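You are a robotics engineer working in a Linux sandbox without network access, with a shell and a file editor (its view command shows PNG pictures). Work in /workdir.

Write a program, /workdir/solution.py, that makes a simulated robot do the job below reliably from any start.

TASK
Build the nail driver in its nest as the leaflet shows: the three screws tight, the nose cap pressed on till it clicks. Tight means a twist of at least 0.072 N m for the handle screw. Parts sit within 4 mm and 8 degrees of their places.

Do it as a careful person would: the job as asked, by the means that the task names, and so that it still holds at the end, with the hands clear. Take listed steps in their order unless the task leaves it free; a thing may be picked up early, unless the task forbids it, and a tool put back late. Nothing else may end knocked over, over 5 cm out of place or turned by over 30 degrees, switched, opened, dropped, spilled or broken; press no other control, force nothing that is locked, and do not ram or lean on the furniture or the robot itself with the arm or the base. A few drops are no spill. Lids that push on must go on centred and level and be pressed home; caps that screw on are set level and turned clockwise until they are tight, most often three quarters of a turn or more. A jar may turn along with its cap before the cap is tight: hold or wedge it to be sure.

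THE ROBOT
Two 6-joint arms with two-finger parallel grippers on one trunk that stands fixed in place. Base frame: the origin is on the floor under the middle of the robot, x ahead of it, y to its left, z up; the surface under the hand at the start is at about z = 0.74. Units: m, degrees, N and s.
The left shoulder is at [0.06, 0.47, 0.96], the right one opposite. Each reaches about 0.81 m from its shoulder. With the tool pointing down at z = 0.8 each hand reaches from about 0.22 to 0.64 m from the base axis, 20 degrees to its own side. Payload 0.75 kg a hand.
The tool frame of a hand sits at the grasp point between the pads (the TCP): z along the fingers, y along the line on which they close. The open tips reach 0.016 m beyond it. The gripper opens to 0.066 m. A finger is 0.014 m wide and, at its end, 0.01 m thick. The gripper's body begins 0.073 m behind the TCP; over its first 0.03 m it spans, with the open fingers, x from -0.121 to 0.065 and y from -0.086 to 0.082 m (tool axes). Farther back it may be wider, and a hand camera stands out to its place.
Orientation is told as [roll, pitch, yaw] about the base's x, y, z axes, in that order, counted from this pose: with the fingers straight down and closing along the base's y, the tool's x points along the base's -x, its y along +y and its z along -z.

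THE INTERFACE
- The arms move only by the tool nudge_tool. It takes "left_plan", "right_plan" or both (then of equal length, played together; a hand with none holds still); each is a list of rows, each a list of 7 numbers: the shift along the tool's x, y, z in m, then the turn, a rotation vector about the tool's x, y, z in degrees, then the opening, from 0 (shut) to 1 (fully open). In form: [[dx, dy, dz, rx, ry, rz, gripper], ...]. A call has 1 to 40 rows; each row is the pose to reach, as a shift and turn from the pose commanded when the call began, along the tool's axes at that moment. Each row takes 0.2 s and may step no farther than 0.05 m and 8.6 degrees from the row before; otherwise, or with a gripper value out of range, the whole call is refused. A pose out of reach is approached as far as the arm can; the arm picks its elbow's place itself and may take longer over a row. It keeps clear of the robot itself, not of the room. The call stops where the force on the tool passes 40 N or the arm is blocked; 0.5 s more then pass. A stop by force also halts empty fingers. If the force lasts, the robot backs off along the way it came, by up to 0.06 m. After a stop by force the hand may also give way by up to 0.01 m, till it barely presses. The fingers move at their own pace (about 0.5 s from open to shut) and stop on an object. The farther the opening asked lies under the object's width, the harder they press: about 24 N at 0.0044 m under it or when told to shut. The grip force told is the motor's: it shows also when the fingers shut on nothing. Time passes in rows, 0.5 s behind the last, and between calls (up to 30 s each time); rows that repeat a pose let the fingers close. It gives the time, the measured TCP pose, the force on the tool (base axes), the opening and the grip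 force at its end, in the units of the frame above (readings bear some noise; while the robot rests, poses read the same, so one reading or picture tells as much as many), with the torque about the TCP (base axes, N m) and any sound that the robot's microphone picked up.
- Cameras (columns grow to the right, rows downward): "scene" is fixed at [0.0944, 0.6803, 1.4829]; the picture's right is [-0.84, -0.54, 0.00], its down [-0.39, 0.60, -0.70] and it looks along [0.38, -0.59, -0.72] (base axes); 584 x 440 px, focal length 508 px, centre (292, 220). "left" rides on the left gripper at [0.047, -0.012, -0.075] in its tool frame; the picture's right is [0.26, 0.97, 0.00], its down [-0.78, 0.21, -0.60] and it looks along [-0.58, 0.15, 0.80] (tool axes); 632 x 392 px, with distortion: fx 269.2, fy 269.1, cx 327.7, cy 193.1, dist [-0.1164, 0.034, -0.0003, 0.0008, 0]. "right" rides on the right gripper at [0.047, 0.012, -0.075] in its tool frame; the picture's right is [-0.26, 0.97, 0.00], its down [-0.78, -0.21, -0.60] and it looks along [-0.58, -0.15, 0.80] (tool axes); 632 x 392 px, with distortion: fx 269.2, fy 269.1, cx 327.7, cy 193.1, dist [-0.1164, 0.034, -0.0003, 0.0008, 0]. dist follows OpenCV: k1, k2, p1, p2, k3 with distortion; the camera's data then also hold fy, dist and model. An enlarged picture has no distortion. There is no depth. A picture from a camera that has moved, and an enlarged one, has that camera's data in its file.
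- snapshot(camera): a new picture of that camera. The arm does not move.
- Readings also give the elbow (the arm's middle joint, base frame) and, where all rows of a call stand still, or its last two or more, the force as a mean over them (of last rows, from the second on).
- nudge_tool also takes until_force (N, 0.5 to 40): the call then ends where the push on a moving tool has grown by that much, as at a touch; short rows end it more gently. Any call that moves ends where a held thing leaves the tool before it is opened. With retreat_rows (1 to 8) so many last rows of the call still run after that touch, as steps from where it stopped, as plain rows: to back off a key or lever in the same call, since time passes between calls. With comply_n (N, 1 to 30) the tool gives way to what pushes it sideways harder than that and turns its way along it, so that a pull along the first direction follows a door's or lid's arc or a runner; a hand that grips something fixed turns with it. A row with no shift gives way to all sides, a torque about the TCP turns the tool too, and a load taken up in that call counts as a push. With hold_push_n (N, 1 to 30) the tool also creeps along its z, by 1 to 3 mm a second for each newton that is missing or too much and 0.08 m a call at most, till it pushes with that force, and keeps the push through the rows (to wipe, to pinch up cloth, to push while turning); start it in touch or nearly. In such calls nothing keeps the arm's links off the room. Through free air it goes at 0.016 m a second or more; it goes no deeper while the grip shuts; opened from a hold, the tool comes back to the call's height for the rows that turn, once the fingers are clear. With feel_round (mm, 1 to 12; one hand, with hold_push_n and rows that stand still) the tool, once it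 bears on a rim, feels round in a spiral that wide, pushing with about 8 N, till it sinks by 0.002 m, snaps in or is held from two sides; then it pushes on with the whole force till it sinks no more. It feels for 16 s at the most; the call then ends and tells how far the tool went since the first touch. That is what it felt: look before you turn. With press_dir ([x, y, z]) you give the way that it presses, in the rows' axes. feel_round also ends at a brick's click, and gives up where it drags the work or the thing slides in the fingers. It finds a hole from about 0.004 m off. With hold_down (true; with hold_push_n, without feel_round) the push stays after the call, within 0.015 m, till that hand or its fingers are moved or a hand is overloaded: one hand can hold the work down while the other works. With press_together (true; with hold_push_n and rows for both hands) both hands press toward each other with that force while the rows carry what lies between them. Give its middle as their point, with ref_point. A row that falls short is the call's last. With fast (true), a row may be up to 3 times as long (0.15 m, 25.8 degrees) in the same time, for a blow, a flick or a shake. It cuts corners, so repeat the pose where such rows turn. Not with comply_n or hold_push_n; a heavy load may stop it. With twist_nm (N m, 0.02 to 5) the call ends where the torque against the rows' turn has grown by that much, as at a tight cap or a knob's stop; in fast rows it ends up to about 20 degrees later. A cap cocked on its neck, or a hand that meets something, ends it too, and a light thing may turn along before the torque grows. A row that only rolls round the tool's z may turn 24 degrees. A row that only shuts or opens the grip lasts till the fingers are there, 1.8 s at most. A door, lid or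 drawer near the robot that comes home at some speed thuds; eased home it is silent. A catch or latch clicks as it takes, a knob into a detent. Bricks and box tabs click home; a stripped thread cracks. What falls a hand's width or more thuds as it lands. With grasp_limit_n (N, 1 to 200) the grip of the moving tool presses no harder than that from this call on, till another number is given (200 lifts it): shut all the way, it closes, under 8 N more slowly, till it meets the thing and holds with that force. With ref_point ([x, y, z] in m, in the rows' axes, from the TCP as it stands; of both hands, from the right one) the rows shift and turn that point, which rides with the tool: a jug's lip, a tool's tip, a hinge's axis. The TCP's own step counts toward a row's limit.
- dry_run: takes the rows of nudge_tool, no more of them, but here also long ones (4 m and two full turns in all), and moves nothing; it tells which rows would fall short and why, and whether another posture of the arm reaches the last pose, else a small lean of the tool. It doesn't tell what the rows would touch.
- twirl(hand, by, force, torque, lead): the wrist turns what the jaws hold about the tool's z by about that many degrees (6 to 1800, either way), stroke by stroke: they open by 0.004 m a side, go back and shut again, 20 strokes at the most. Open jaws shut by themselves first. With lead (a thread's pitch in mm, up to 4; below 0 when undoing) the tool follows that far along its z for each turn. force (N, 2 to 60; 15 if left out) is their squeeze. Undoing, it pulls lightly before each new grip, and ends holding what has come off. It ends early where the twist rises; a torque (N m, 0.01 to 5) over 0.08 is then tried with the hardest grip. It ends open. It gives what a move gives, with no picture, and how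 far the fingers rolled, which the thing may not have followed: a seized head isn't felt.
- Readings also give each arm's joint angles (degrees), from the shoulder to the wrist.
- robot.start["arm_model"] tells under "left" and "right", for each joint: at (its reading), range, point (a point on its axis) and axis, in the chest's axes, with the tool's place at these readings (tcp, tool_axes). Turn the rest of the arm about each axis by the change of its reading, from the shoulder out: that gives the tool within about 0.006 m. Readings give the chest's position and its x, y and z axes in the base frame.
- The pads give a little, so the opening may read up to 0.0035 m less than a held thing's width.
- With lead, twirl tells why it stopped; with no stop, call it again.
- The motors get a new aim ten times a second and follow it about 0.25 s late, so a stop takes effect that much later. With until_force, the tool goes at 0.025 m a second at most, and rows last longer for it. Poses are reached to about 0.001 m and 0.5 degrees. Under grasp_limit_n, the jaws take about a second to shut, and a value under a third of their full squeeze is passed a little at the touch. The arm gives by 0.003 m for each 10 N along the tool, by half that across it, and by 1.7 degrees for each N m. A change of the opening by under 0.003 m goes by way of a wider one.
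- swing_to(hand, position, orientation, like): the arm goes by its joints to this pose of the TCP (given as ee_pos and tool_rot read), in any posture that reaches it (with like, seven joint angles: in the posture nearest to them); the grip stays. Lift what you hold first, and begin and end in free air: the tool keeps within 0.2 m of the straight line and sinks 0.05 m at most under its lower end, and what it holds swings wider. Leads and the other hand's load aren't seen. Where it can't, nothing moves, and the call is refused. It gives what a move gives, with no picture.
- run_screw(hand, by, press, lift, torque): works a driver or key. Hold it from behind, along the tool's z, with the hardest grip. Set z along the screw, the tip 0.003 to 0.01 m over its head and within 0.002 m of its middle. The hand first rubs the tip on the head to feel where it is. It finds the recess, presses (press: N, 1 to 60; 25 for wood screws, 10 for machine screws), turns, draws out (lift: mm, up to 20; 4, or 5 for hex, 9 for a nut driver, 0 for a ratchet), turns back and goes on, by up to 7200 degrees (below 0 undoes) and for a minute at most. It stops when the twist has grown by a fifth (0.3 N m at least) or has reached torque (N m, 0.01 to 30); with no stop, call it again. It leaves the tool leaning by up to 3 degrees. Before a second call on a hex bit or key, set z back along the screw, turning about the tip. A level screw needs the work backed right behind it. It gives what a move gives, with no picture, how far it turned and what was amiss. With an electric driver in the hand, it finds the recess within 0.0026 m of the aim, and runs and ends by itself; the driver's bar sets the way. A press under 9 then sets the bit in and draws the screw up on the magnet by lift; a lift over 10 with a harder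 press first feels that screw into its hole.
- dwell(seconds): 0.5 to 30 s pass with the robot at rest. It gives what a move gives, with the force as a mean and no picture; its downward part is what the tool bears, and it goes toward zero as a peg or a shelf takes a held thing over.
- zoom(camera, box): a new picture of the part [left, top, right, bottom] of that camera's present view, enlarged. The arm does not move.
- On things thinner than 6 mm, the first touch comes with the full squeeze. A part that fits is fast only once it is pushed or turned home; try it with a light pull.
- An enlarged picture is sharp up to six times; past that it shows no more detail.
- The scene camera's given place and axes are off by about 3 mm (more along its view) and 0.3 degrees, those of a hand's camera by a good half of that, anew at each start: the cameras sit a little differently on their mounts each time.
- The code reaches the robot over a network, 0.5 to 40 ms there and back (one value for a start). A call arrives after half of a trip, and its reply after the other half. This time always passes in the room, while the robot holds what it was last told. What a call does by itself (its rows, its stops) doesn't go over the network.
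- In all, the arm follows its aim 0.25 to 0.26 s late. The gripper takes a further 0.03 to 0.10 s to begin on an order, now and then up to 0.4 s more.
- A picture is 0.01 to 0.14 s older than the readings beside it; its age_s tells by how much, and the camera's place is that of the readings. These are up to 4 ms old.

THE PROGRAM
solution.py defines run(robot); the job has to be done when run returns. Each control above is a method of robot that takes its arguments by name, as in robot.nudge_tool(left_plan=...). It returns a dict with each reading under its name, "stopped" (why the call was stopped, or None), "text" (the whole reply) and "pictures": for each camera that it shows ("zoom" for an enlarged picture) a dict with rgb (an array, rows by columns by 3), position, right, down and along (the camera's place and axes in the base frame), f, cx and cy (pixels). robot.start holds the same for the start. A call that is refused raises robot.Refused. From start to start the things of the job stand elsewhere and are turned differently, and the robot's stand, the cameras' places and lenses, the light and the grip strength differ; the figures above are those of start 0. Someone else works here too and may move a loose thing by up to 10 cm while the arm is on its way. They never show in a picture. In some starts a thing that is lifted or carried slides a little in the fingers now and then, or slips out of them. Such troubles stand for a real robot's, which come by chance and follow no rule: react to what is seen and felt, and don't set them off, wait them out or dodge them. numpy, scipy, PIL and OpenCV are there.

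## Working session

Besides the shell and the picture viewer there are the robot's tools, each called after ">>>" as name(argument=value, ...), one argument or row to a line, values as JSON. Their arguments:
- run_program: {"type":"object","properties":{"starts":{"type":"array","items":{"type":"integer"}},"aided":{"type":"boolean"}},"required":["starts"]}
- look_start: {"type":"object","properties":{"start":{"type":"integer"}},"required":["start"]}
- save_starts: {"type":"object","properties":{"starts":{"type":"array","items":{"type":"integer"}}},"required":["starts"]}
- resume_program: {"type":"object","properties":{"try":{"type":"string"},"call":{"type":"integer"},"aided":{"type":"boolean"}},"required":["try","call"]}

Start 0 reads:
time: 0.0
left_ee_pos: [0.2713, 0.1031, 1.06]
left_tool_rot: [0.6, 0.4, 0.0]
left_ft_force: [-0.4, 0.5, 0.1]
left_moment: [0.0, 0.03, 0.02]
left_grip_width: 0.0659
left_finger_force: 0.0
left_joint angles: [60.0, 13.0, 0.0, 73.1, 0.1, 94.6, 59.9]
left_elbow: [0.1228, 0.3596, 1.2378]
right_ee_pos: [0.3251, -0.1389, 1.0124]
right_tool_rot: [-0.7, 0.5, 0.0]
right_ft_force: [-0.1, -0.3, -0.4]
right_moment: [0.01, -0.03, -0.03]
right_grip_width: 0.0657
right_finger_force: 0.1
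right_joint angles: [51.3, 13.8, 0.0, 81.2, 0.0, 85.9, 51.2]
right_elbow: [0.142, -0.3674, 1.2382]
chest position: [-0.0002, 0.0001, 0.9607]
chest axes: [[1.0, -0.0002, 0.0], [0.0002, 1.0, 0.0], [0.0, 0.0, 1.0]]
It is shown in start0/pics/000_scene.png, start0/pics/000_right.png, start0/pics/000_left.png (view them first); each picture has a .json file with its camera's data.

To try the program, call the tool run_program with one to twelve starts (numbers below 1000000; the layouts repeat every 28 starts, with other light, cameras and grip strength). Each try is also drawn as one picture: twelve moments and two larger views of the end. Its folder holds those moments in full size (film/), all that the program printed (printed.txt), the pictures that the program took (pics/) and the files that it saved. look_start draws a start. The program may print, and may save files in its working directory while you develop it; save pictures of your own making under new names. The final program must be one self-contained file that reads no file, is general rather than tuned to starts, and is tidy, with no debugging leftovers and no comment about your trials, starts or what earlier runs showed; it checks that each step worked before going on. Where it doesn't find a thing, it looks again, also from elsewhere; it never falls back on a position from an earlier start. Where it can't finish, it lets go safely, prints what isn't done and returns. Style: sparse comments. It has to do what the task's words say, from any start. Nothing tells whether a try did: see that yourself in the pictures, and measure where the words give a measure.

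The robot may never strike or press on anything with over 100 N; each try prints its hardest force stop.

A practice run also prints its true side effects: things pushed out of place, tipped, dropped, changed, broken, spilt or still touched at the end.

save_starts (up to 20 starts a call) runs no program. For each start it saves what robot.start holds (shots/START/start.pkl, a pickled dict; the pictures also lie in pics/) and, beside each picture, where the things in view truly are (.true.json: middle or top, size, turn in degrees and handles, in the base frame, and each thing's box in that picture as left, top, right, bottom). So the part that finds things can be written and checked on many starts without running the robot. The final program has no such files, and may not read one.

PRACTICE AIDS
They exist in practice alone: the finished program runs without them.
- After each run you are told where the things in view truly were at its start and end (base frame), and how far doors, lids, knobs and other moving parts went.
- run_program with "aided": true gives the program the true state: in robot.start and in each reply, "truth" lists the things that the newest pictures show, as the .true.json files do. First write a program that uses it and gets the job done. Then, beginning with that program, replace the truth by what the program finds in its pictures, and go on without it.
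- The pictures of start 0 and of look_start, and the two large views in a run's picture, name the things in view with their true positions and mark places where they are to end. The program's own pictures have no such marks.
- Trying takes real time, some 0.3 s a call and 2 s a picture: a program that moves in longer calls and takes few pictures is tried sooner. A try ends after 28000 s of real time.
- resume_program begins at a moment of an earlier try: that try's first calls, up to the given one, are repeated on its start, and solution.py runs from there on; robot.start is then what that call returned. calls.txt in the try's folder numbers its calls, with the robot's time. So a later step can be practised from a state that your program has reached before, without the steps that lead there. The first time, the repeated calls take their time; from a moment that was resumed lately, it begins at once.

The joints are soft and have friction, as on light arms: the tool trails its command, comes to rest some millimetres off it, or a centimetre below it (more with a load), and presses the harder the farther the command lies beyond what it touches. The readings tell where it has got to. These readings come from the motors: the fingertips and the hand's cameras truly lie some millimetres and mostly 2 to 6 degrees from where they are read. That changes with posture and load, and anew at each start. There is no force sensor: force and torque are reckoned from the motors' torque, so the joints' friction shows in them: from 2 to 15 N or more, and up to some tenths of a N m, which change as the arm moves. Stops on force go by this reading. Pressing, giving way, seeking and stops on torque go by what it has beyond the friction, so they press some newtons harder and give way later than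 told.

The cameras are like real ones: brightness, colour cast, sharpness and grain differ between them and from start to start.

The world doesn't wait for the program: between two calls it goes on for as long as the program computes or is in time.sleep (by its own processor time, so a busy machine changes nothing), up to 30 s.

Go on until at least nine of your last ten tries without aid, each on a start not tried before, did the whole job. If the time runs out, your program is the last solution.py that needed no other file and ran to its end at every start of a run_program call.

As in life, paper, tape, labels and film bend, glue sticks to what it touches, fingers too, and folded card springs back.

```bash
cd /workdir && ls -laR . | head -50 && cat start0/pics/*.json; nproc; free -g; python3 -c "import cv2, scipy, numpy; print(cv2.__version__, scipy.__version__, numpy.__version__)"
```

```text
.:
total 16
drwxr-xr-x  4 agent agent 4096 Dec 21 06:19 .
drwxr-xr-x 22 root  root  4096 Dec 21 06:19 ..
drwxr-xr-x  2 agent agent 4096 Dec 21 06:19 pics
drwxr-xr-x  3 agent agent 4096 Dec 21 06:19 start0

./pics:
total 8
drwxr-xr-x 2 agent agent 4096 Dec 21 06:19 .
drwxr-xr-x 4 agent agent 4096 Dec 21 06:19 ..

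./start0:
total 12
drwxr-xr-x 3 agent agent 4096 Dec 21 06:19 .
drwxr-xr-x 4 agent agent 4096 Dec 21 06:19 ..
drwxr-xr-x 2 agent agent 4096 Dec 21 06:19 pics

./start0/pics:
total 1000
drwxr-xr-x 2 agent agent   4096 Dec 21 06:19 .
drwxr-xr-x 3 agent agent   4096 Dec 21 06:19 ..
-rw-r--r-- 1 agent agent    275 Jan  1  1970 000_left.json
-rw-r--r-- 1 agent agent 304017 Jan  1  1970 000_left.png
-rw-r--r-- 1 agent agent    278 Jan  1  1970 000_right.json
-rw-r--r-- 1 agent agent 323726 Jan  1  1970 000_right.png
-rw-r--r-- 1 agent agent    199 Jan  1  1970 000_scene.json
-rw-r--r-- 1 agent agent 366457 Jan  1  1970 000_scene.png
{"position": [0.2248, 0.0895, 1.1353], "right": [-0.2539, 0.9672, 0.012], "down": [0.7797, 0.1973, 0.5942], "along": [0.5723, 0.1601, -0.8043], "f": 269.2, "cx": 327.7, "cy": 193.1, "fy": 269.1, "dist": [-0.1164, 0.034, -0.0003, 0.0008, 0], "model": "radial", "age_s": 0.029}{"position": [0.2803, -0.1246, 1.0861], "right": [0.2548, 0.9669, -0.0128], "down": [0.7808, -0.1979, 0.5927], "along": [0.5706, -0.161, -0.8054], "f": 269.2, "cx": 327.7, "cy": 193.1, "fy": 269.1, "dist": [-0.1164, 0.034, -0.0003, 0.0008, 0], "model": "radial", "age_s": 0.047}{"position": [0.0944, 0.6803, 1.4829], "right": [-0.8424, -0.5388, 0.0], "down": [-0.3866, 0.6044, -0.6965], "along": [0.3753, -0.5868, -0.7175], "f": 508.3, "cx": 292.0, "cy": 220.0, "age_s": 0.034}2
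               total        used        free      shared  buff/cache   available
Mem:               3           0           3           0           0           3
Swap:              0           0           0
4.12.0 1.16.1 2.3.5
```

View /workdir/start0/pics/000_scene.png

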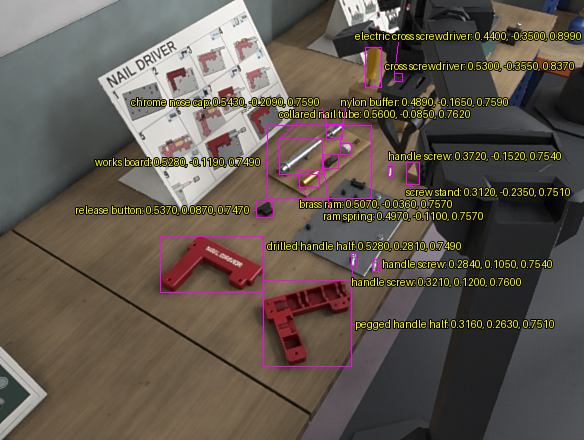

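View /workdir/start0/pics/000_right.png

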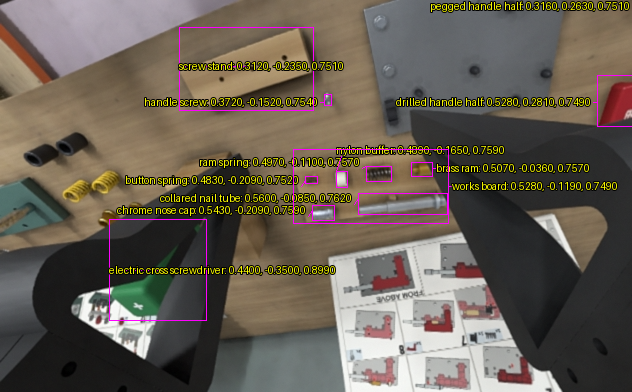

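View /workdir/start0/pics/000_left.png

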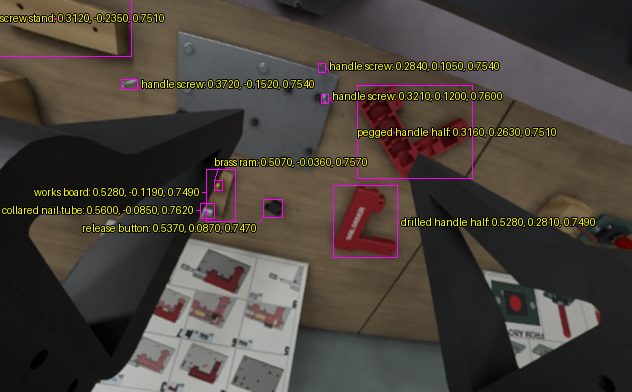

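>>> save_starts(
  starts=[0,1,2,3,4,5,6,7,8,9,10,11,12,13],
)

```text
shots/0: start.pkl, pics/000_scene.true.json, pics/000_right.true.json, pics/000_left.true.json
shots/1: start.pkl, pics/000_scene.true.json, pics/000_right.true.json, pics/000_left.true.json
shots/2: start.pkl, pics/000_scene.true.json, pics/000_right.true.json, pics/000_left.true.json
shots/3: start.pkl, pics/000_scene.true.json, pics/000_right.true.json, pics/000_left.true.json
shots/4: start.pkl, pics/000_scene.true.json, pics/000_right.true.json, pics/000_left.true.json
shots/5: start.pkl, pics/000_scene.true.json, pics/000_right.true.json, pics/000_left.true.json
shots/6: start.pkl, pics/000_scene.true.json, pics/000_right.true.json, pics/000_left.true.json
shots/7: start.pkl, pics/000_scene.true.json, pics/000_right.true.json, pics/000_left.true.json
shots/8: start.pkl, pics/000_scene.true.json, pics/000_right.true.json, pics/000_left.true.json
shots/9: start.pkl, pics/000_scene.true.json, pics/000_right.true.json, pics/000_left.true.json
shots/10: start.pkl, pics/000_scene.true.json, pics/000_right.true.json, pics/000_left.true.json
shots/11: start.pkl, pics/000_scene.true.json, pics/000_right.true.json, pics/000_left.true.json
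shots/12: start.pkl, pics/000_scene.true.json, pics/000_right.true.json, pics/000_left.true.json
shots/13: start.pkl, pics/000_scene.true.json, pics/000_right.true.json, pics/000_left.true.json
```

```bash
cd /workdir && ls -R shots | head -30; cat shots/0/pics/*scene.true.json
```

```text
shots:
0
1
10
11
12
13
2
3
4
5
6
7
8
9

shots/0:
pics
start.pkl

shots/0/pics:
000_left.json
000_left.png
000_left.true.json
000_right.json
000_right.png
000_right.true.json
000_scene.json
000_scene.png
000_scene.true.json
{"time_s": 0.0, "things": [{"name": "pegged handle half", "centre": [0.316, 0.263, 0.751], "size": [0.15, 0.125, 0.022], "yaw": -130.0, "tilt": 0, "foot_top_z": [0.74, 0.762], "box": [263, 280, 351, 366]}, {"name": "collared nail tube", "centre": [0.56, -0.085, 0.762], "size": [0.026, 0.026, 0.135], "yaw": -8.0, "tilt": 90, "foot_top_z": [0.746, 0.778], "box": [279, 139, 322, 174]}, {"name": "brass ram", "centre": [0.507, -0.036, 0.757], "size": [0.018, 0.018, 0.053], "yaw": -8.0, "tilt": 90, "foot_top_z": [0.747, 0.767], "box": [299, 170, 319, 187]}, {"name": "ram spring", "centre": [0.497, -0.11, 0.757], "size": [0.018, 0.018, 0.036], "yaw": -8.0, "tilt": 90, "foot_top_z": [0.747, 0.766], "box": [323, 154, 338, 168]}, {"name": "nylon buffer", "centre": [0.489, -0.165, 0.759], "size": [0.022, 0.022, 0.014], "yaw": -8.0, "tilt": 90, "foot_top_z": [0.747, 0.771], "box": [340, 143, 351, 154]}, {"name": "release button", "centre": [0.537, 0.087, 0.747], "size": [0.024, 0.032, 0.014], "yaw": 162.0, "tilt": 0, "foot_top_z": [0.74, 0.754], "box": [256, 201, 273, 217]}, {"name": "button spring", "centre": [0.483, -0.209, 0.752], "size": [0.009, 0.009, 0.016], "yaw": -8.0, "tilt": 90, "foot_top_z": [0.747, 0.758]}, {"name": "drilled handle half", "centre": [0.528, 0.281, 0.749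], "size": [0.15, 0.125, 0.017], "yaw": -180.0, "tilt": 0, "foot_top_z": [0.74, 0.757], "box": [160, 236, 263, 292]}, {"name": "handle screw", "centre": [0.321, 0.12, 0.76], "size": [0.009, 0.009, 0.029], "yaw": -27.0, "tilt": 0, "foot_top_z": [0.746, 0.775], "box": [351, 253, 356, 266]}, {"name": "handle screw", "centre": [0.284, 0.105, 0.754], "size": [0.009, 0.009, 0.029], "yaw": -112.0, "tilt": 0, "foot_top_z": [0.74, 0.769], "box": [372, 259, 378, 271]}, {"name": "handle screw", "centre": [0.372, -0.152, 0.754], "size": [0.009, 0.009, 0.029], "yaw": -112.0, "tilt": 0, "foot_top_z": [0.74, 0.769], "box": [388, 165, 393, 176]}, {"name": "chrome nose cap", "centre": [0.543, -0.209, 0.759], "size": [0.022, 0.022, 0.034], "yaw": -8.0, "tilt": 90, "foot_top_z": [0.747, 0.771], "box": [326, 124, 342, 139]}, {"name": "electric cross screwdriver", "centre": [0.44, -0.35, 0.899], "size": [0.042, 0.042, 0.134], "yaw": -94.0, "tilt": 0, "foot_top_z": [0.832, 0.966], "box": [394, 73, 402, 81]}, {"name": "screw stand", "centre": [0.312, -0.235, 0.751], "size": [0.15, 0.048, 0.022], "yaw": -90.0, "tilt": 0, "foot_top_z": [0.74, 0.762], "box": [406, 162, 419, 184]}, {"name": "cross screwdriver", "centre": [0.53, -0.355, 0.837], "size": [0.031, 0.027, 0.183], "yaw": -94.0, "tilt": 1, "foot_top_z": [0.746, 0.929], "box": [365, 47, 381, 87]}, {"name": "works board", "centre": [0.528, -0.119, 0.749], "size": [0.24, 0.112, 0.018], "yaw": -98.0, "tilt": 0, "foot_top_z": [0.74, 0.758], "box": [267, 125, 371, 198]}]}
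```

```bash
cd /workdir && cat > /tmp/a.py <<'E'
import pickle, json, numpy as np
s=pickle.load(open('shots/0/start.pkl','rb'))
for k,v in s.items():
    if k=='pictures':
        for c,p in v.items():
            print(c,{a:(b if a!='rgb' else b.shape) for a,b in p.items()})
    else: print(k,':',v)
E
python3 /tmp/a.py; python3 -c "
from PIL import Image
ims=[Image.open(f'/workdir/shots/{i}/pics/000_scene.png') for i in range(12)]
W,H=ims[0].size
for k in range(2):
    o=Image.new('RGB',(W*3,H*2))
    for i in range(6): o.paste(ims[k*6+i],((i%3)*W,(i//3)*H))
    o.save(f'/tmp/sc{k}.png')
"
```

```text
stopped : None
text : time: 0.0
left_ee_pos: [0.2713, 0.1031, 1.06]
left_tool_rot: [0.6, 0.4, 0.0]
left_ft_force: [-0.4, 0.5, 0.1]
left_moment: [0.0, 0.03, 0.02]
left_grip_width: 0.0659
left_finger_force: 0.0
left_joint angles: [60.0, 13.0, 0.0, 73.1, 0.1, 94.6, 59.9]
left_elbow: [0.1228, 0.3596, 1.2378]
right_ee_pos: [0.3251, -0.1389, 1.0124]
right_tool_rot: [-0.7, 0.5, 0.0]
right_ft_force: [-0.1, -0.3, -0.4]
right_moment: [0.01, -0.03, -0.03]
right_grip_width: 0.0657
right_finger_force: 0.1
right_joint angles: [51.3, 13.8, 0.0, 81.2, 0.0, 85.9, 51.2]
right_elbow: [0.142, -0.3674, 1.2382]
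chest position: [-0.0002, 0.0001, 0.9607]
chest axes: [[1.0, -0.0002, 0.0], [0.0002, 1.0, 0.0], [0.0, 0.0, 1.0]]
time : 0.0
left_ee_pos : [0.2713, 0.1031, 1.06]
left_tool_rot : [0.6, 0.4, 0.0]
left_ft_force : [-0.4, 0.5, 0.1]
left_moment : [0.0, 0.03, 0.02]
left_grip_width : 0.0659
left_finger_force : 0.0
left_joint angles : [60.0, 13.0, 0.0, 73.1, 0.1, 94.6, 59.9]
left_elbow : [0.1228, 0.3596, 1.2378]
right_ee_pos : [0.3251, -0.1389, 1.0124]
right_tool_rot : [-0.7, 0.5, 0.0]
right_ft_force : [-0.1, -0.3, -0.4]
right_moment : [0.01, -0.03, -0.03]
right_grip_width : 0.0657
right_finger_force : 0.1
right_joint angles : [51.3, 13.8, 0.0, 81.2, 0.0, 85.9, 51.2]
right_elbow : [0.142, -0.3674, 1.2382]
chest position : [-0.0002, 0.0001, 0.9607]
chest axes : [[1.0, -0.0002, 0.0], [0.0002, 1.0, 0.0], [0.0, 0.0, 1.0]]
scene {'position': array([0.0944, 0.6803, 1.4829]), 'right': array([-0.8424, -0.5388,  0.    ]), 'down': array([-0.3866,  0.6044, -0.6965]), 'along': array([ 0.3753, -0.5868, -0.7175]), 'f': 508.3, 'cx': 292.0, 'cy': 220.0, 'age_s': 0.034, 'rgb': (440, 584, 3)}
right {'position': array([ 0.2803, -0.1246,  1.0861]), 'right': array([ 0.2548,  0.9669, -0.0128]), 'down': array([ 0.7808, -0.1979,  0.5927]), 'along': array([ 0.5706, -0.161 , -0.8054]), 'f': 269.2, 'cx': 327.7, 'cy': 193.1, 'fy': 269.1, 'dist': array([-0.1164,  0.034 , -0.0003,  0.0008,  0.    ]), 'model': 'radial', 'age_s': 0.047, 'rgb': (392, 632, 3)}
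left {'position': array([0.2248, 0.0895, 1.1353]), 'right': array([-0.2539,  0.9672,  0.012 ]), 'down': array([0.7797, 0.1973, 0.5942]), 'along': array([ 0.5723,  0.1601, -0.8043]), 'f': 269.2, 'cx': 327.7, 'cy': 193.1, 'fy': 269.1, 'dist': array([-0.1164,  0.034 , -0.0003,  0.0008,  0.    ]), 'model': 'radial', 'age_s': 0.029, 'rgb': (392, 632, 3)}
```

View /tmp/sc0.png

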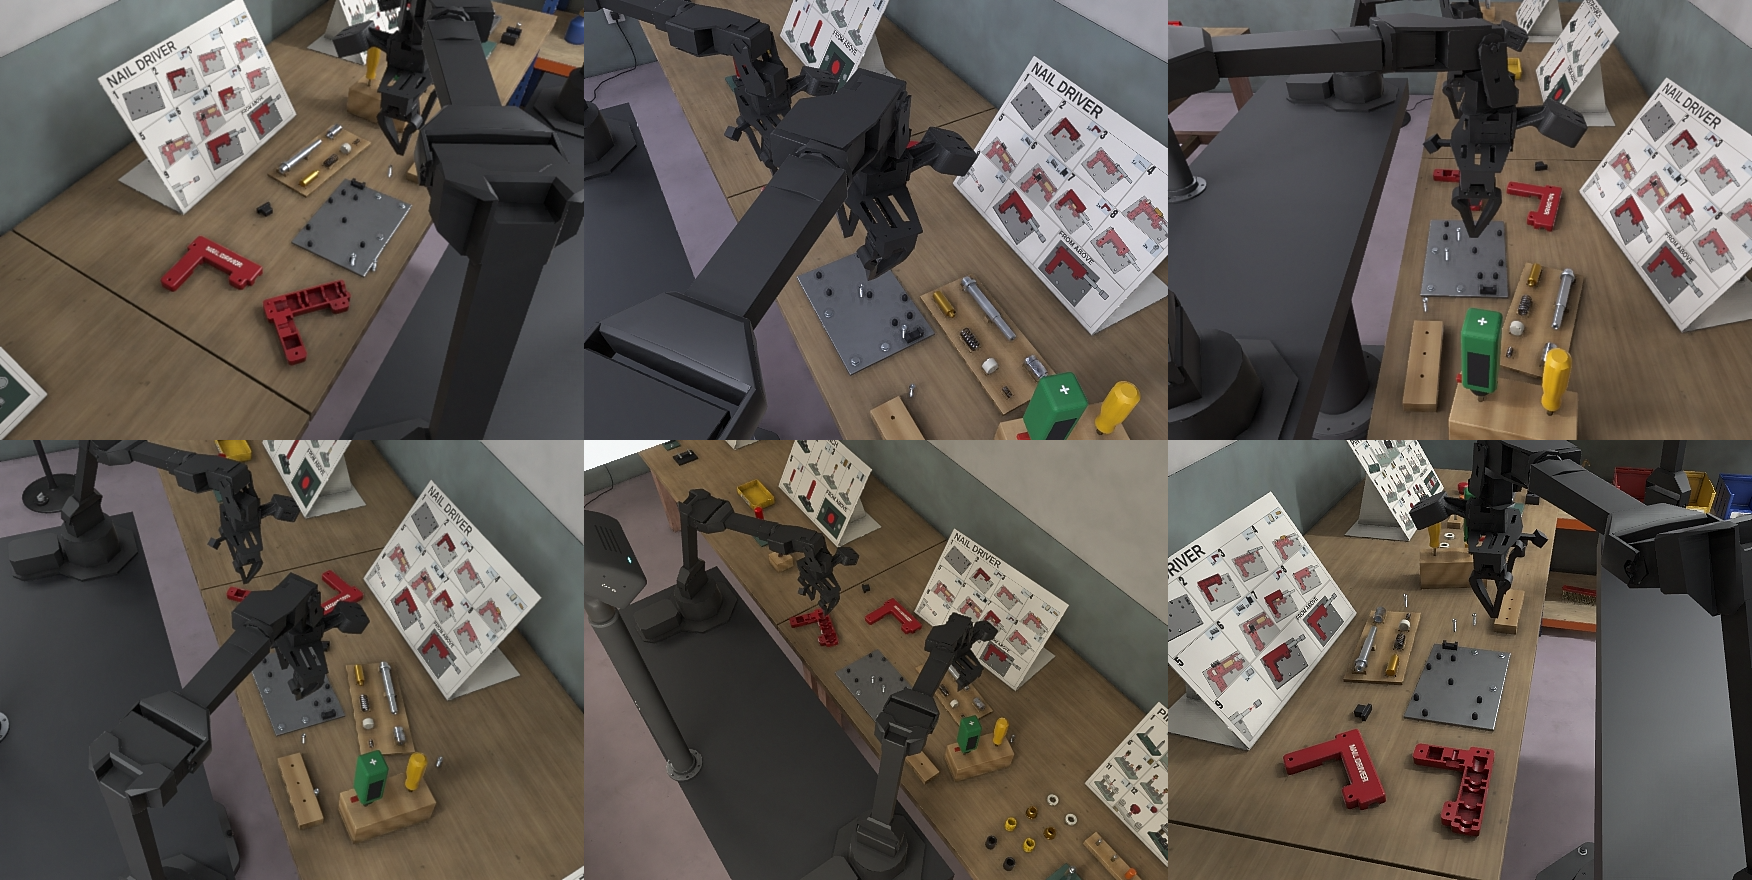

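View /tmp/sc1.png

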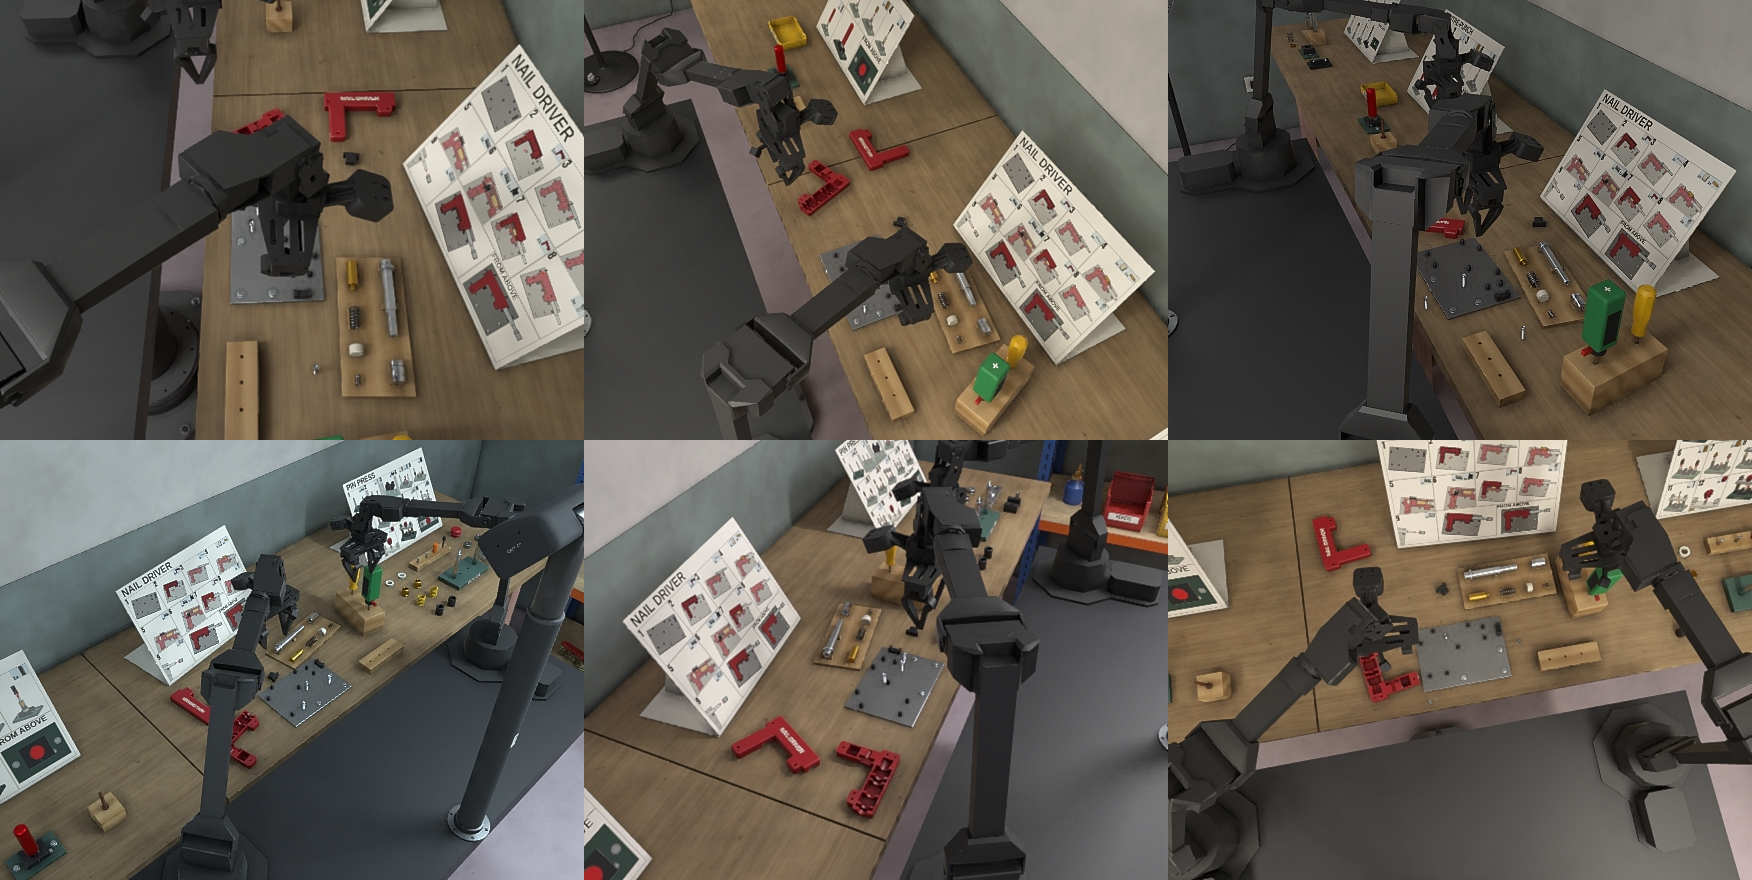

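>>> save_starts(
  starts=[14,15,16,17,18,19,20,21,22,23,24,25,26,27],
)

```text
shots/14: start.pkl, pics/000_scene.true.json, pics/000_right.true.json, pics/000_left.true.json
shots/15: start.pkl, pics/000_scene.true.json, pics/000_right.true.json, pics/000_left.true.json
shots/16: start.pkl, pics/000_scene.true.json, pics/000_right.true.json, pics/000_left.true.json
shots/17: start.pkl, pics/000_scene.true.json, pics/000_right.true.json, pics/000_left.true.json
shots/18: start.pkl, pics/000_scene.true.json, pics/000_right.true.json, pics/000_left.true.json
shots/19: start.pkl, pics/000_scene.true.json, pics/000_right.true.json, pics/000_left.true.json
shots/20: start.pkl, pics/000_scene.true.json, pics/000_right.true.json, pics/000_left.true.json
shots/21: start.pkl, pics/000_scene.true.json, pics/000_right.true.json, pics/000_left.true.json
shots/22: start.pkl, pics/000_scene.true.json, pics/000_right.true.json, pics/000_left.true.json
shots/23: start.pkl, pics/000_scene.true.json, pics/000_right.true.json, pics/000_left.true.json
shots/24: start.pkl, pics/000_scene.true.json, pics/000_right.true.json, pics/000_left.true.json
shots/25: start.pkl, pics/000_scene.true.json, pics/000_right.true.json, pics/000_left.true.json
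shots/26: start.pkl, pics/000_scene.true.json, pics/000_right.true.json, pics/000_left.true.json
shots/27: start.pkl, pics/000_scene.true.json, pics/000_right.true.json, pics/000_left.true.json
```

```bash
cd /workdir && cat > /tmp/a.py <<'E'
import pickle, json, numpy as np, glob, collections
D=collections.defaultdict(list)
for i in range(28):
    seen={}
    for f in glob.glob(f'shots/{i}/pics/*.true.json'):
        for t in json.load(open(f))['things']:
            seen[(t['name'],tuple(t['centre']))]=t
    for (n,c),t in seen.items(): D[n].append((i,c,t['yaw'],t['tilt'],t['size'],{k:v for k,v in t.items() if k not in('name','centre','yaw','tilt','size','box','foot_top_z')}))
for n,l in D.items():
    print(n,len(l),l[0][4],l[0][5])
    if n in('handle screw','pegged handle half','drilled handle half','release button','works board','screw stand','electric cross screwdriver'):
        print('   ','; '.join(f"{i}:{c[0]:.3f},{c[1]:.3f},{c[2]:.3f} y{y:.0f} t{t}" for i,c,y,t,_,_ in l))
s=pickle.load(open('shots/0/start.pkl','rb'))
print(s.keys())
for i in range(28):
    s=pickle.load(open(f'shots/{i}/start.pkl','rb'))
    print(i,s['left_ee_pos'],s['left_tool_rot'],s['right_ee_pos'],s['right_tool_rot'],s['chest position'],s['pictures']['scene']['position'],s['pictures']['scene']['f'],s['pictures']['left']['f'],s['pictures']['left']['rgb'].shape)
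E
python3 /tmp/a.py
```

```text
Traceback (most recent call last):
  File "/tmp/a.py", line 8, in <module>
    for (n,c),t in seen.items(): D[n].append((i,c,t['yaw'],t['tilt'],t['size'],{k:v for k,v in t.items() if k not in('name','centre','yaw','tilt','size','box','foot_top_z')}))
                                                  ~^^^^^^^
KeyError: 'yaw'
```

```bash
cd /workdir && sed -i "s/t\['yaw'\],t\['tilt'\]/t.get('yaw',999),t.get('tilt',-1)/" /tmp/a.py && python3 /tmp/a.py
```

```text
Traceback (most recent call last):
  File "/tmp/a.py", line 8, in <module>
    for (n,c),t in seen.items(): D[n].append((i,c,t.get('yaw',999),t.get('tilt',-1),t['size'],{k:v for k,v in t.items() if k not in('name','centre','yaw','tilt','size','box','foot_top_z')}))
                                                                                    ~^^^^^^^^
KeyError: 'size'
```

```bash
cd /workdir && sed -i "s/t\['size'\]/t.get('size')/" /tmp/a.py && python3 /tmp/a.py
```

```text
pegged handle half 28 [0.15, 0.125, 0.022] {}
    0:0.316,0.263,0.751 y-130 t0; 1:0.424,0.288,0.751 y-173 t0; 2:0.342,0.150,0.751 y-94 t0; 3:0.374,0.230,0.751 y-128 t0; 4:0.322,0.257,0.751 y-107 t0; 5:0.391,0.213,0.751 y91 t0; 6:0.364,0.198,0.751 y-61 t0; 7:0.401,0.240,0.751 y-156 t0; 8:0.407,0.386,0.751 y-132 t0; 9:0.343,0.156,0.751 y-78 t0; 10:0.343,0.246,0.751 y91 t0; 11:0.368,0.058,0.751 y8 t0; 12:0.383,0.215,0.751 y6 t0; 13:0.404,0.193,0.751 y106 t0; 14:0.355,0.141,0.751 y-96 t0; 15:0.423,0.319,0.751 y-87 t0; 16:0.326,0.268,0.751 y-95 t0; 17:0.399,0.355,0.751 y-172 t0; 18:0.361,0.170,0.751 y-18 t0; 19:0.384,0.079,0.751 y-89 t0; 20:0.335,0.214,0.751 y58 t0; 21:0.531,0.186,0.751 y-89 t0; 22:0.374,0.229,0.751 y-102 t0; 23:0.353,0.233,0.751 y-105 t0; 24:0.303,0.184,0.751 y-134 t0; 25:0.335,0.318,0.751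 y162 t0; 26:0.320,0.109,0.751 y-113 t0; 27:0.358,0.111,0.751 y-147 t0
collared nail tube 28 [0.026, 0.026, 0.135] {}
brass ram 28 [0.018, 0.018, 0.053] {}
ram spring 28 [0.018, 0.018, 0.036] {}
nylon buffer 28 [0.022, 0.022, 0.014] {}
release button 28 [0.024, 0.032, 0.014] {}
    0:0.537,0.087,0.747 y162 t0; 1:0.326,0.081,0.747 y161 t0; 2:0.547,0.256,0.747 y104 t0; 3:0.521,0.062,0.747 y-110 t0; 4:0.563,0.314,0.747 y-20 t0; 5:0.571,0.086,0.747 y-3 t0; 6:0.521,0.160,0.747 y-99 t0; 7:0.562,0.044,0.747 y49 t0; 8:0.610,0.126,0.747 y68 t0; 9:0.470,-0.049,0.747 y22 t0; 10:0.400,-0.220,0.747 y-89 t0; 11:0.542,-0.110,0.747 y-146 t0; 12:0.349,0.352,0.747 y-27 t0; 13:0.645,0.276,0.747 y-175 t0; 14:0.437,0.265,0.747 y95 t0; 15:0.585,0.162,0.747 y-23 t0; 16:0.341,-0.069,0.747 y-2 t0; 17:0.423,0.193,0.747 y12 t0; 18:0.498,0.211,0.747 y-160 t0; 19:0.622,-0.110,0.747 y61 t0; 20:0.578,-0.092,0.747 y23 t0; 21:0.469,-0.173,0.747 y-123 t0; 22:0.314,-0.118,0.747 y-104 t0; 23:0.472,0.307,0.747 y95 t0; 24:0.428,0.050,0.747 y-87 t0; 25:0.358,-0.169,0.747 y145 t0; 26:0.554,-0.029,0.747 y28 t0; 27:0.430,-0.373,0.747 y-139 t0
button spring 27 [0.009, 0.009, 0.016] {}
drilled handle half 28 [0.15, 0.125, 0.017] {}
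    0:0.528,0.281,0.749 y-180 t0; 1:0.647,0.244,0.749 y-37 t0; 2:0.508,0.093,0.749 y-105 t0; 3:0.588,0.219,0.749 y-161 t0; 4:0.548,0.144,0.749 y-88 t0; 5:0.566,0.231,0.749 y126 t0; 6:0.553,0.270,0.749 y-2 t0; 7:0.621,0.314,0.749 y91 t0; 8:0.353,0.180,0.749 y-34 t0; 9:0.533,0.145,0.749 y7 t0; 10:0.519,0.258,0.749 y151 t0; 11:0.727,0.127,0.749 y7 t0; 12:0.593,0.247,0.749 y-5 t0; 13:0.596,0.146,0.749 y-94 t0; 14:0.541,0.108,0.749 y-68 t0; 15:0.602,0.312,0.749 y1 t0; 16:0.565,0.378,0.749 y78 t0; 17:0.523,0.175,0.749 y84 t0; 18:0.560,0.075,0.749 y92 t0; 19:0.566,-0.006,0.749 y5 t0; 20:0.542,0.110,0.749 y-94 t0; 21:0.632,0.379,0.749 y157 t0; 22:0.606,0.298,0.749 y-158 t0; 23:0.534,0.165,0.749 y-104 t0; 24:0.599,0.269,0.749 y120 t0; 25:0.658,0.240,0.749 y102 t0; 26:0.551,0.110,0.749 y124 t0; 27:0.576,0.002,0.749 y178 t0
handle screw 82 [0.009, 0.009, 0.029] {}
    0:0.321,0.120,0.760 y-27 t0; 0:0.284,0.105,0.754 y-112 t0; 0:0.372,-0.152,0.754 y-112 t0; 1:0.448,-0.169,0.760 y127 t0; 1:0.424,-0.063,0.760 y92 t0; 1:0.409,-0.260,0.754 y-64 t0; 2:0.334,-0.094,0.760 y-95 t0; 2:0.303,-0.220,0.754 y96 t0; 2:0.353,-0.034,0.760 y18 t0; 3:0.631,-0.311,0.754 y-4 t0; 3:0.372,-0.297,0.754 y69 t0; 3:0.391,-0.170,0.754 y-54 t0; 4:0.363,-0.014,0.760 y102 t0; 4:0.369,-0.059,0.760 y86 t0; 4:0.565,-0.395,0.754 y46 t0; 5:0.431,-0.227,0.754 y-99 t0; 5:0.468,-0.196,0.754 y-20 t0; 5:0.598,-0.272,0.754 y-158 t0; 6:0.425,-0.258,0.754 y172 t0; 6:0.328,0.001,0.760 y-168 t0; 6:0.339,0.038,0.760 y25 t0; 7:0.423,-0.055,0.760 y-118 t0; 7:0.311,-0.090,0.754 y-157 t0; 7:0.383,-0.156,0.760 y18 t0; 8:0.399,-0.187,0.754 y170 t0; 8:0.265,-0.040,0.754 y0 t0; 8:0.356,-0.013,0.760 y-164 t0; 9:0.368,-0.083,0.760 y-137 t0; 9:0.321,-0.026,0.760 y-68 t0; 9:0.341,-0.147,0.760 y163 t0; 10:0.395,-0.018,0.760 y47 t0; 10:0.380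,-0.104,0.760 y155 t0; 10:0.373,-0.073,0.760 y-55 t0; 11:0.415,-0.095,0.760 y-40 t0; 11:0.371,-0.271,0.754 y-123 t0; 12:0.314,-0.117,0.754 y-119 t0; 12:0.373,-0.160,0.754 y79 t0; 12:0.426,-0.205,0.754 y27 t0; 13:0.394,0.031,0.760 y-12 t0; 13:0.430,-0.263,0.754 y75 t0; 13:0.402,-0.163,0.754 y162 t0; 14:0.278,-0.227,0.754 y130 t0; 14:0.380,-0.254,0.754 y-77 t0; 14:0.385,-0.011,0.760 y4 t0; 15:0.362,-0.067,0.754 y-51 t0; 15:0.387,0.219,0.754 y100 t0; 15:0.727,-0.210,0.754 y65 t0; 16:0.346,0.115,0.760 y-14 t0; 16:0.265,-0.085,0.754 y61 t0; 16:0.413,-0.137,0.754 y-158 t0; 17:0.486,-0.234,0.754 y-40 t0; 17:0.465,0.041,0.760 y100 t0; 18:0.279,-0.168,0.754 y176 t0; 18:0.366,-0.104,0.760 y-149 t0; 18:0.368,-0.228,0.754 y-147 t0; 19:0.412,-0.308,0.754 y118 t0; 19:0.443,-0.368,0.754 y-160 t0; 19:0.366,-0.263,0.754 y-178 t0; 20:0.472,-0.087,0.754 y136 t0; 20:0.392,-0.099,0.760 y-72 t0; 20:0.350,0.009,0.754 y-52 t0; 21:0.517,-0.023,0.743 y88 t84; 21:0.314,0.040,0.754 y116 t0; 21:0.336,-0.069,0.754 y135 t0; 22:0.263,-0.084,0.754 y-80 t0; 22:0.264,-0.173,0.754 y42 t0; 22:0.360,0.007,0.760 y141 t0; 23:0.417,-0.180,0.754 y148 t0; 23:0.325,-0.076,0.760 y36 t0; 23:0.300,-0.408,0.754 y-115 t0; 24:0.488,0.010,0.754 y-74 t0; 24:0.362,-0.056,0.760 y-157 t0; 24:0.257,-0.401,0.754 y141 t0; 25:0.334,0.016,0.760 y-169 t0; 25:0.505,-0.028,0.754 y65 t0; 25:0.587,-0.324,0.754 y-26 t0; 26:0.442,-0.020,0.760 y152 t0; 26:0.423,-0.310,0.754 y-116 t0; 26:0.464,-0.140,0.760 y-95 t0; 27:0.649,-0.102,0.754 y-127 t0; 27:0.373,-0.286,0.754 y-98 t0; 27:0.298,-0.097,0.754 y-17 t0
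chrome nose cap 28 [0.022, 0.022, 0.034] {}
electric cross screwdriver 27 [0.042, 0.042, 0.134] {}
    0:0.440,-0.350,0.899 y-94 t0; 1:0.494,-0.422,0.899 y-107 t0; 2:0.397,-0.429,0.899 y-100 t0; 3:0.437,-0.372,0.899 y-90 t0; 4:0.402,-0.373,0.899 y-108 t0; 5:0.472,-0.422,0.899 y-75 t0; 6:0.423,-0.417,0.899 y-82 t0; 7:0.508,-0.457,0.899 y-65 t0; 8:0.441,-0.340,0.899 y-83 t0; 9:0.436,-0.412,0.899 y-104 t0; 10:0.429,-0.356,0.899 y-92 t0; 11:0.443,-0.454,0.899 y-88 t0; 12:0.393,-0.326,0.899 y-99 t0; 13:0.408,-0.417,0.899 y-92 t0; 14:0.472,-0.447,0.899 y-83 t0; 15:0.520,-0.314,0.899 y-58 t0; 16:0.427,-0.266,0.899 y-91 t0; 18:0.437,-0.394,0.899 y-73 t0; 19:0.484,-0.493,0.899 y-75 t0; 20:0.512,-0.487,0.899 y-73 t0; 21:0.458,-0.291,0.899 y-94 t0; 22:0.399,-0.310,0.899 y-113 t0; 23:0.430,-0.365,0.899 y-100 t0; 24:0.387,-0.406,0.899 y-77 t0; 25:0.425,-0.384,0.899 y-75 t0; 26:0.570,-0.454,0.899 y-90 t0; 27:0.527,-0.469,0.899 y-92 t0
screw stand 21 [0.15, 0.048, 0.022] {}
    0:0.312,-0.235,0.751 y-90 t0; 1:0.362,-0.335,0.751 y-90 t0; 3:0.345,-0.276,0.751 y-92 t0; 5:0.362,-0.285,0.751 y-90 t0; 6:0.312,-0.285,0.751 y-90 t0; 7:0.362,-0.335,0.751 y-90 t0; 8:0.312,-0.235,0.751 y-90 t0; 10:0.312,-0.285,0.751 y-90 t0; 11:0.312,-0.385,0.751 y-90 t0; 12:0.312,-0.235,0.751 y-90 t0; 14:0.312,-0.335,0.751 y-90 t0; 15:0.362,-0.185,0.751 y-90 t0; 16:0.277,-0.166,0.751 y-95 t0; 18:0.312,-0.285,0.751 y-90 t0; 19:0.362,-0.385,0.751 y-90 t0; 20:0.312,-0.385,0.751 y-90 t0; 21:0.362,-0.185,0.751 y-90 t0; 22:0.312,-0.235,0.751 y-90 t0; 23:0.312,-0.285,0.751 y-90 t0; 26:0.362,-0.385,0.751 y-90 t0; 27:0.362,-0.385,0.751 y-90 t0
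cross screwdriver 25 [0.031, 0.027, 0.183] {}
works board 3 [0.24, 0.112, 0.018] {}
    0:0.528,-0.119,0.749 y-98 t0; 8:0.519,-0.071,0.749 y-99 t0; 20:0.544,-0.275,0.749 y-90 t0
way bar (green end pushed in: it drives in; red: o 23 None {'moves': 'slides', 'axis': [-0.96, 0.3, -0.01], 'now': 0.005, 'shut_open': [-0.005, 0.005]}
screwdriver block 5 [0.076, 0.16, 0.07] {}
electric cross screwdriver shaft 4 None {'moves': 'turns', 'axis': [-0.01, 0.0, 1.0], 'pivot': [0.403, -0.374, 0.746], 'now': -0.0, 'shut_open': [0.0, 360.0]}
rusty striker 1 [0.016, 0.016, 0.092] {}
pillar spacer 2 [0.025, 0.025, 0.03] {}
yellow die spring 2 [0.025, 0.025, 0.036] {}
press base 1 [0.176, 0.088, 0.13] {}
flanged bush 1 [0.03, 0.03, 0.023] {}
dict_keys(['stopped', 'text', 'time', 'left_ee_pos', 'left_tool_rot', 'left_ft_force', 'left_moment', 'left_grip_width', 'left_finger_force', 'left_joint angles', 'left_elbow', 'right_ee_pos', 'right_tool_rot', 'right_ft_force', 'right_moment', 'right_grip_width', 'right_finger_force', 'right_joint angles', 'right_elbow', 'chest position', 'chest axes', 'pictures'])
0 [0.2713, 0.1031, 1.06] [0.6, 0.4, 0.0] [0.3251, -0.1389, 1.0124] [-0.7, 0.5, 0.0] [-0.0002, 0.0001, 0.9607] [0.0944 0.6803 1.4829] 508.3 269.2 (392, 632, 3)
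1 [0.3463, 0.0749, 0.9776] [0.7, 0.4, -0.1] [0.3652, -0.2053, 1.0532] [-0.4, 0.4, 0.0] [-0.001, 0.0003, 0.96] [ 0.1849 -0.5593  1.5065] 528.5 269.2 (392, 632, 3)
2 [0.3523, 0.0301, 1.0188] [0.8, 0.5, -0.1] [0.3856, -0.3082, 1.0328] [-0.2, 0.6, 0.3] [0.0015, -0.0007, 0.9607] [ 0.3884 -0.7759  1.3797] 476.0 269.2 (392, 632, 3)
3 [0.3455, 0.0772, 1.0376] [0.7, 0.3, -0.1] [0.3542, -0.2247, 1.0422] [-0.4, 0.4, 0.0] [-0.0003, 0.0006, 0.9609] [ 0.1549 -0.8008  1.8273] 604.4 269.2 (392, 632, 3)
4 [0.2737, 0.0949, 1.0557] [0.6, 0.3, 0.0] [0.4313, -0.2584, 0.9975] [-0.5, 0.6, 0.2] [-0.0004, -0.0002, 0.9591] [-0.2178 -0.8558  2.2092] 604.4 269.2 (392, 632, 3)
5 [0.3459, 0.0714, 1.0016] [0.7, 0.4, -0.1] [0.3564, -0.2189, 1.0722] [-0.5, 0.5, 0.0] [-0.0004, 0.0002, 0.9598] [0.2701 0.7119 1.3793] 527.6 269.2 (392, 632, 3)
6 [0.2758, 0.09, 1.068] [0.6, 0.3, -0.1] [0.3812, -0.1723, 0.9967] [-0.5, 0.4, 0.2] [-0.0003, 0.0003, 0.9602] [ 0.3801 -0.5149  1.5912] 550.6 269.2 (392, 632, 3)
7 [0.2883, 0.0327, 1.0672] [0.6, 0.2, -0.1] [0.4046, -0.2991, 0.9879] [-0.4, 0.5, 0.1] [-0.001, 0.0, 0.9585] [ 0.1439 -0.7833  1.9477] 604.4 269.2 (392, 632, 3)
8 [0.4233, 0.2654, 0.9923] [0.4, 0.6, 0.0] [0.335, -0.1179, 0.9806] [-0.6, 0.4, 0.1] [-0.0002, 0.0005, 0.9608] [-0.0308 -0.8715  1.5437] 604.4 269.2 (392, 632, 3)
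9 [0.3512, 0.0489, 1.0341] [0.6, 0.5, -0.1] [0.4115, -0.3326, 0.9986] [-0.3, 0.5, 0.2] [-0.0006, -0.0001, 0.9584] [-0.4569  0.746   1.9659] 604.4 269.2 (392, 632, 3)
10 [0.2727, 0.1007, 1.0649] [0.7, 0.3, 0.0] [0.317, -0.158, 1.0347] [-0.5, 0.5, 0.1] [-0.0003, 0.0006, 0.9613] [0.0294 0.904  1.6724] 604.4 269.2 (392, 632, 3)
11 [0.3524, 0.0293, 0.9965] [0.8, 0.3, -0.2] [0.4254, -0.3877, 1.027] [-0.1, 0.5, 0.0] [0.0002, 0.0, 0.9608] [ 0.1486 -0.0796  1.7925] 429.5 269.2 (392, 632, 3)
12 [0.3403, 0.0971, 0.975] [0.6, 0.4, -0.1] [0.3179, -0.1568, 1.0307] [-0.6, 0.5, 0.2] [0.0002, 0.0005, 0.9598] [ 0.3015 -0.5647  1.5305] 555.5 269.2 (392, 632, 3)
13 [0.3541, 0.0141, 0.9788] [0.8, 0.5, -0.1] [0.4067, -0.3127, 1.0633] [-0.1, 0.6, 0.1] [-0.0009, 0.0003, 0.9583] [ 0.4616 -0.6954  1.4548] 530.4 269.2 (392, 632, 3)
14 [0.2873, 0.0492, 1.0636] [0.7, 0.4, -0.2] [0.3417, -0.2844, 1.0681] [-0.4, 0.4, 0.1] [-0.0003, -0.0005, 0.9597] [ 0.0467 -0.9134  1.622 ] 604.4 269.2 (392, 632, 3)
15 [0.3979, 0.336, 0.9921] [0.3, 0.6, -0.1] [0.2814, -0.0701, 1.0776] [-0.5, 0.4, 0.2] [0.0007, -0.0002, 0.96] [0.1904 0.1837 1.7889] 503.0 269.2 (392, 632, 3)
16 [0.311, 0.167, 1.0481] [0.7, 0.4, -0.1] [0.3335, -0.1211, 1.0336] [-0.7, 0.3, -0.1] [0.0004, 0.0004, 0.9597] [-0.169  -0.3928  1.3919] 571.9 269.2 (392, 632, 3)
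17 [0.2778, 0.0864, 1.0502] [0.7, 0.4, -0.1] [0.3215, -0.7231, 1.0542] [1.5, 1.6, 0.1] [0.0, 0.0, 0.9592] [0.0126 0.9256 1.7304] 604.4 269.2 (392, 632, 3)
18 [0.3395, 0.1021, 1.0345] [0.5, 0.3, -0.1] [0.3325, -0.2539, 1.0586] [-0.4, 0.4, -0.1] [0.0011, 0.0014, 0.9592] [0.2283 0.6253 1.4549] 498.9 269.2 (392, 632, 3)
19 [0.2894, -0.0208, 0.9518] [0.8, 0.4, -0.2] [0.3316, -0.314, 1.0462] [-0.4, 0.5, 0.2] [0.0001, 0.0002, 0.9598] [ 0.2545 -0.7164  1.4592] 604.4 269.2 (392, 632, 3)
20 [0.3526, 0.0397, 0.9865] [0.6, 0.3, 0.0] [0.4287, -0.3262, 0.9995] [0.0, 0.5, 0.2] [-0.0002, 0.0003, 0.9596] [0.2214 0.0727 1.8079] 393.8 269.2 (392, 632, 3)
21 [0.3182, 0.1564, 1.0244] [0.5, 0.5, -0.1] [0.3283, -0.1291, 1.0063] [-0.7, 0.5, 0.2] [0.0004, -0.0002, 0.9605] [ 0.3208 -0.5325  1.5373] 502.0 269.2 (392, 632, 3)
22 [0.3265, 0.1382, 1.0521] [0.6, 0.4, -0.1] [0.3124, -0.1692, 1.0787] [-0.4, 0.4, 0.1] [-0.0008, -0.0006, 0.9599] [0.225  0.8112 1.4165] 600.4 269.2 (392, 632, 3)
23 [0.3434, 0.086, 1.0204] [0.8, 0.5, -0.1] [0.3689, -0.1975, 0.9888] [-0.5, 0.4, 0.0] [0.0005, -0.0008, 0.961] [0.3943 0.7377 1.3566] 518.7 269.2 (392, 632, 3)
24 [0.3439, 0.0851, 1.0381] [0.5, 0.4, 0.0] [0.3434, -0.2389, 1.0285] [-0.4, 0.2, 0.1] [-0.0004, 0.0004, 0.9591] [-0.1856 -0.5255  1.3845] 590.9 269.2 (392, 632, 3)
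25 [0.3371, 0.1048, 1.0132] [0.8, 0.6, 0.0] [0.3935, -0.2291, 1.0041] [-0.4, 0.5, 0.1] [0.0001, 0.0004, 0.96] [ 0.1648 -0.6226  1.4651] 555.7 269.2 (392, 632, 3)
26 [0.3533, 0.005, 0.9512] [0.9, 0.5, -0.2] [0.3889, -0.3334, 1.002] [-0.3, 0.4, 0.2] [-0.0002, -0.0, 0.9591] [ 0.003  -1.0312  1.5146] 604.4 269.2 (392, 632, 3)
27 [0.2889, -0.0237, 0.953] [0.7, 0.4, -0.1] [0.3443, -0.3051, 1.0467] [-0.3, 0.3, 0.1] [0.0002, -0.0003, 0.9603] [ 0.1624 -0.6677  1.4788] 543.0 269.2 (392, 632, 3)
```

```bash
cd /workdir && cat > solution.py <<'E'
import os, pickle, numpy as np
def run(robot):
    print(os.getcwd(), os.listdir('.'))
    print({k:v for k,v in robot.start.items() if k not in ('pictures','text')})
    pickle.dump(dict(robot.start), open('start.pkl','wb'))
    print(dir(robot))
    for box in [(380,50,584,335),(410,50,500,150),(470,100,560,190),(510,140,584,230),(380,120,470,210),(430,150,520,240),(480,180,584,280),(370,160,460,250),(440,210,540,320)]:
        r=robot.zoom(camera='scene', box=list(box))
        print({k:(v if k!='rgb' else v.shape) for k,v in r['pictures']['zoom'].items()}, r['text'])
E
```

```text
(no output)
```

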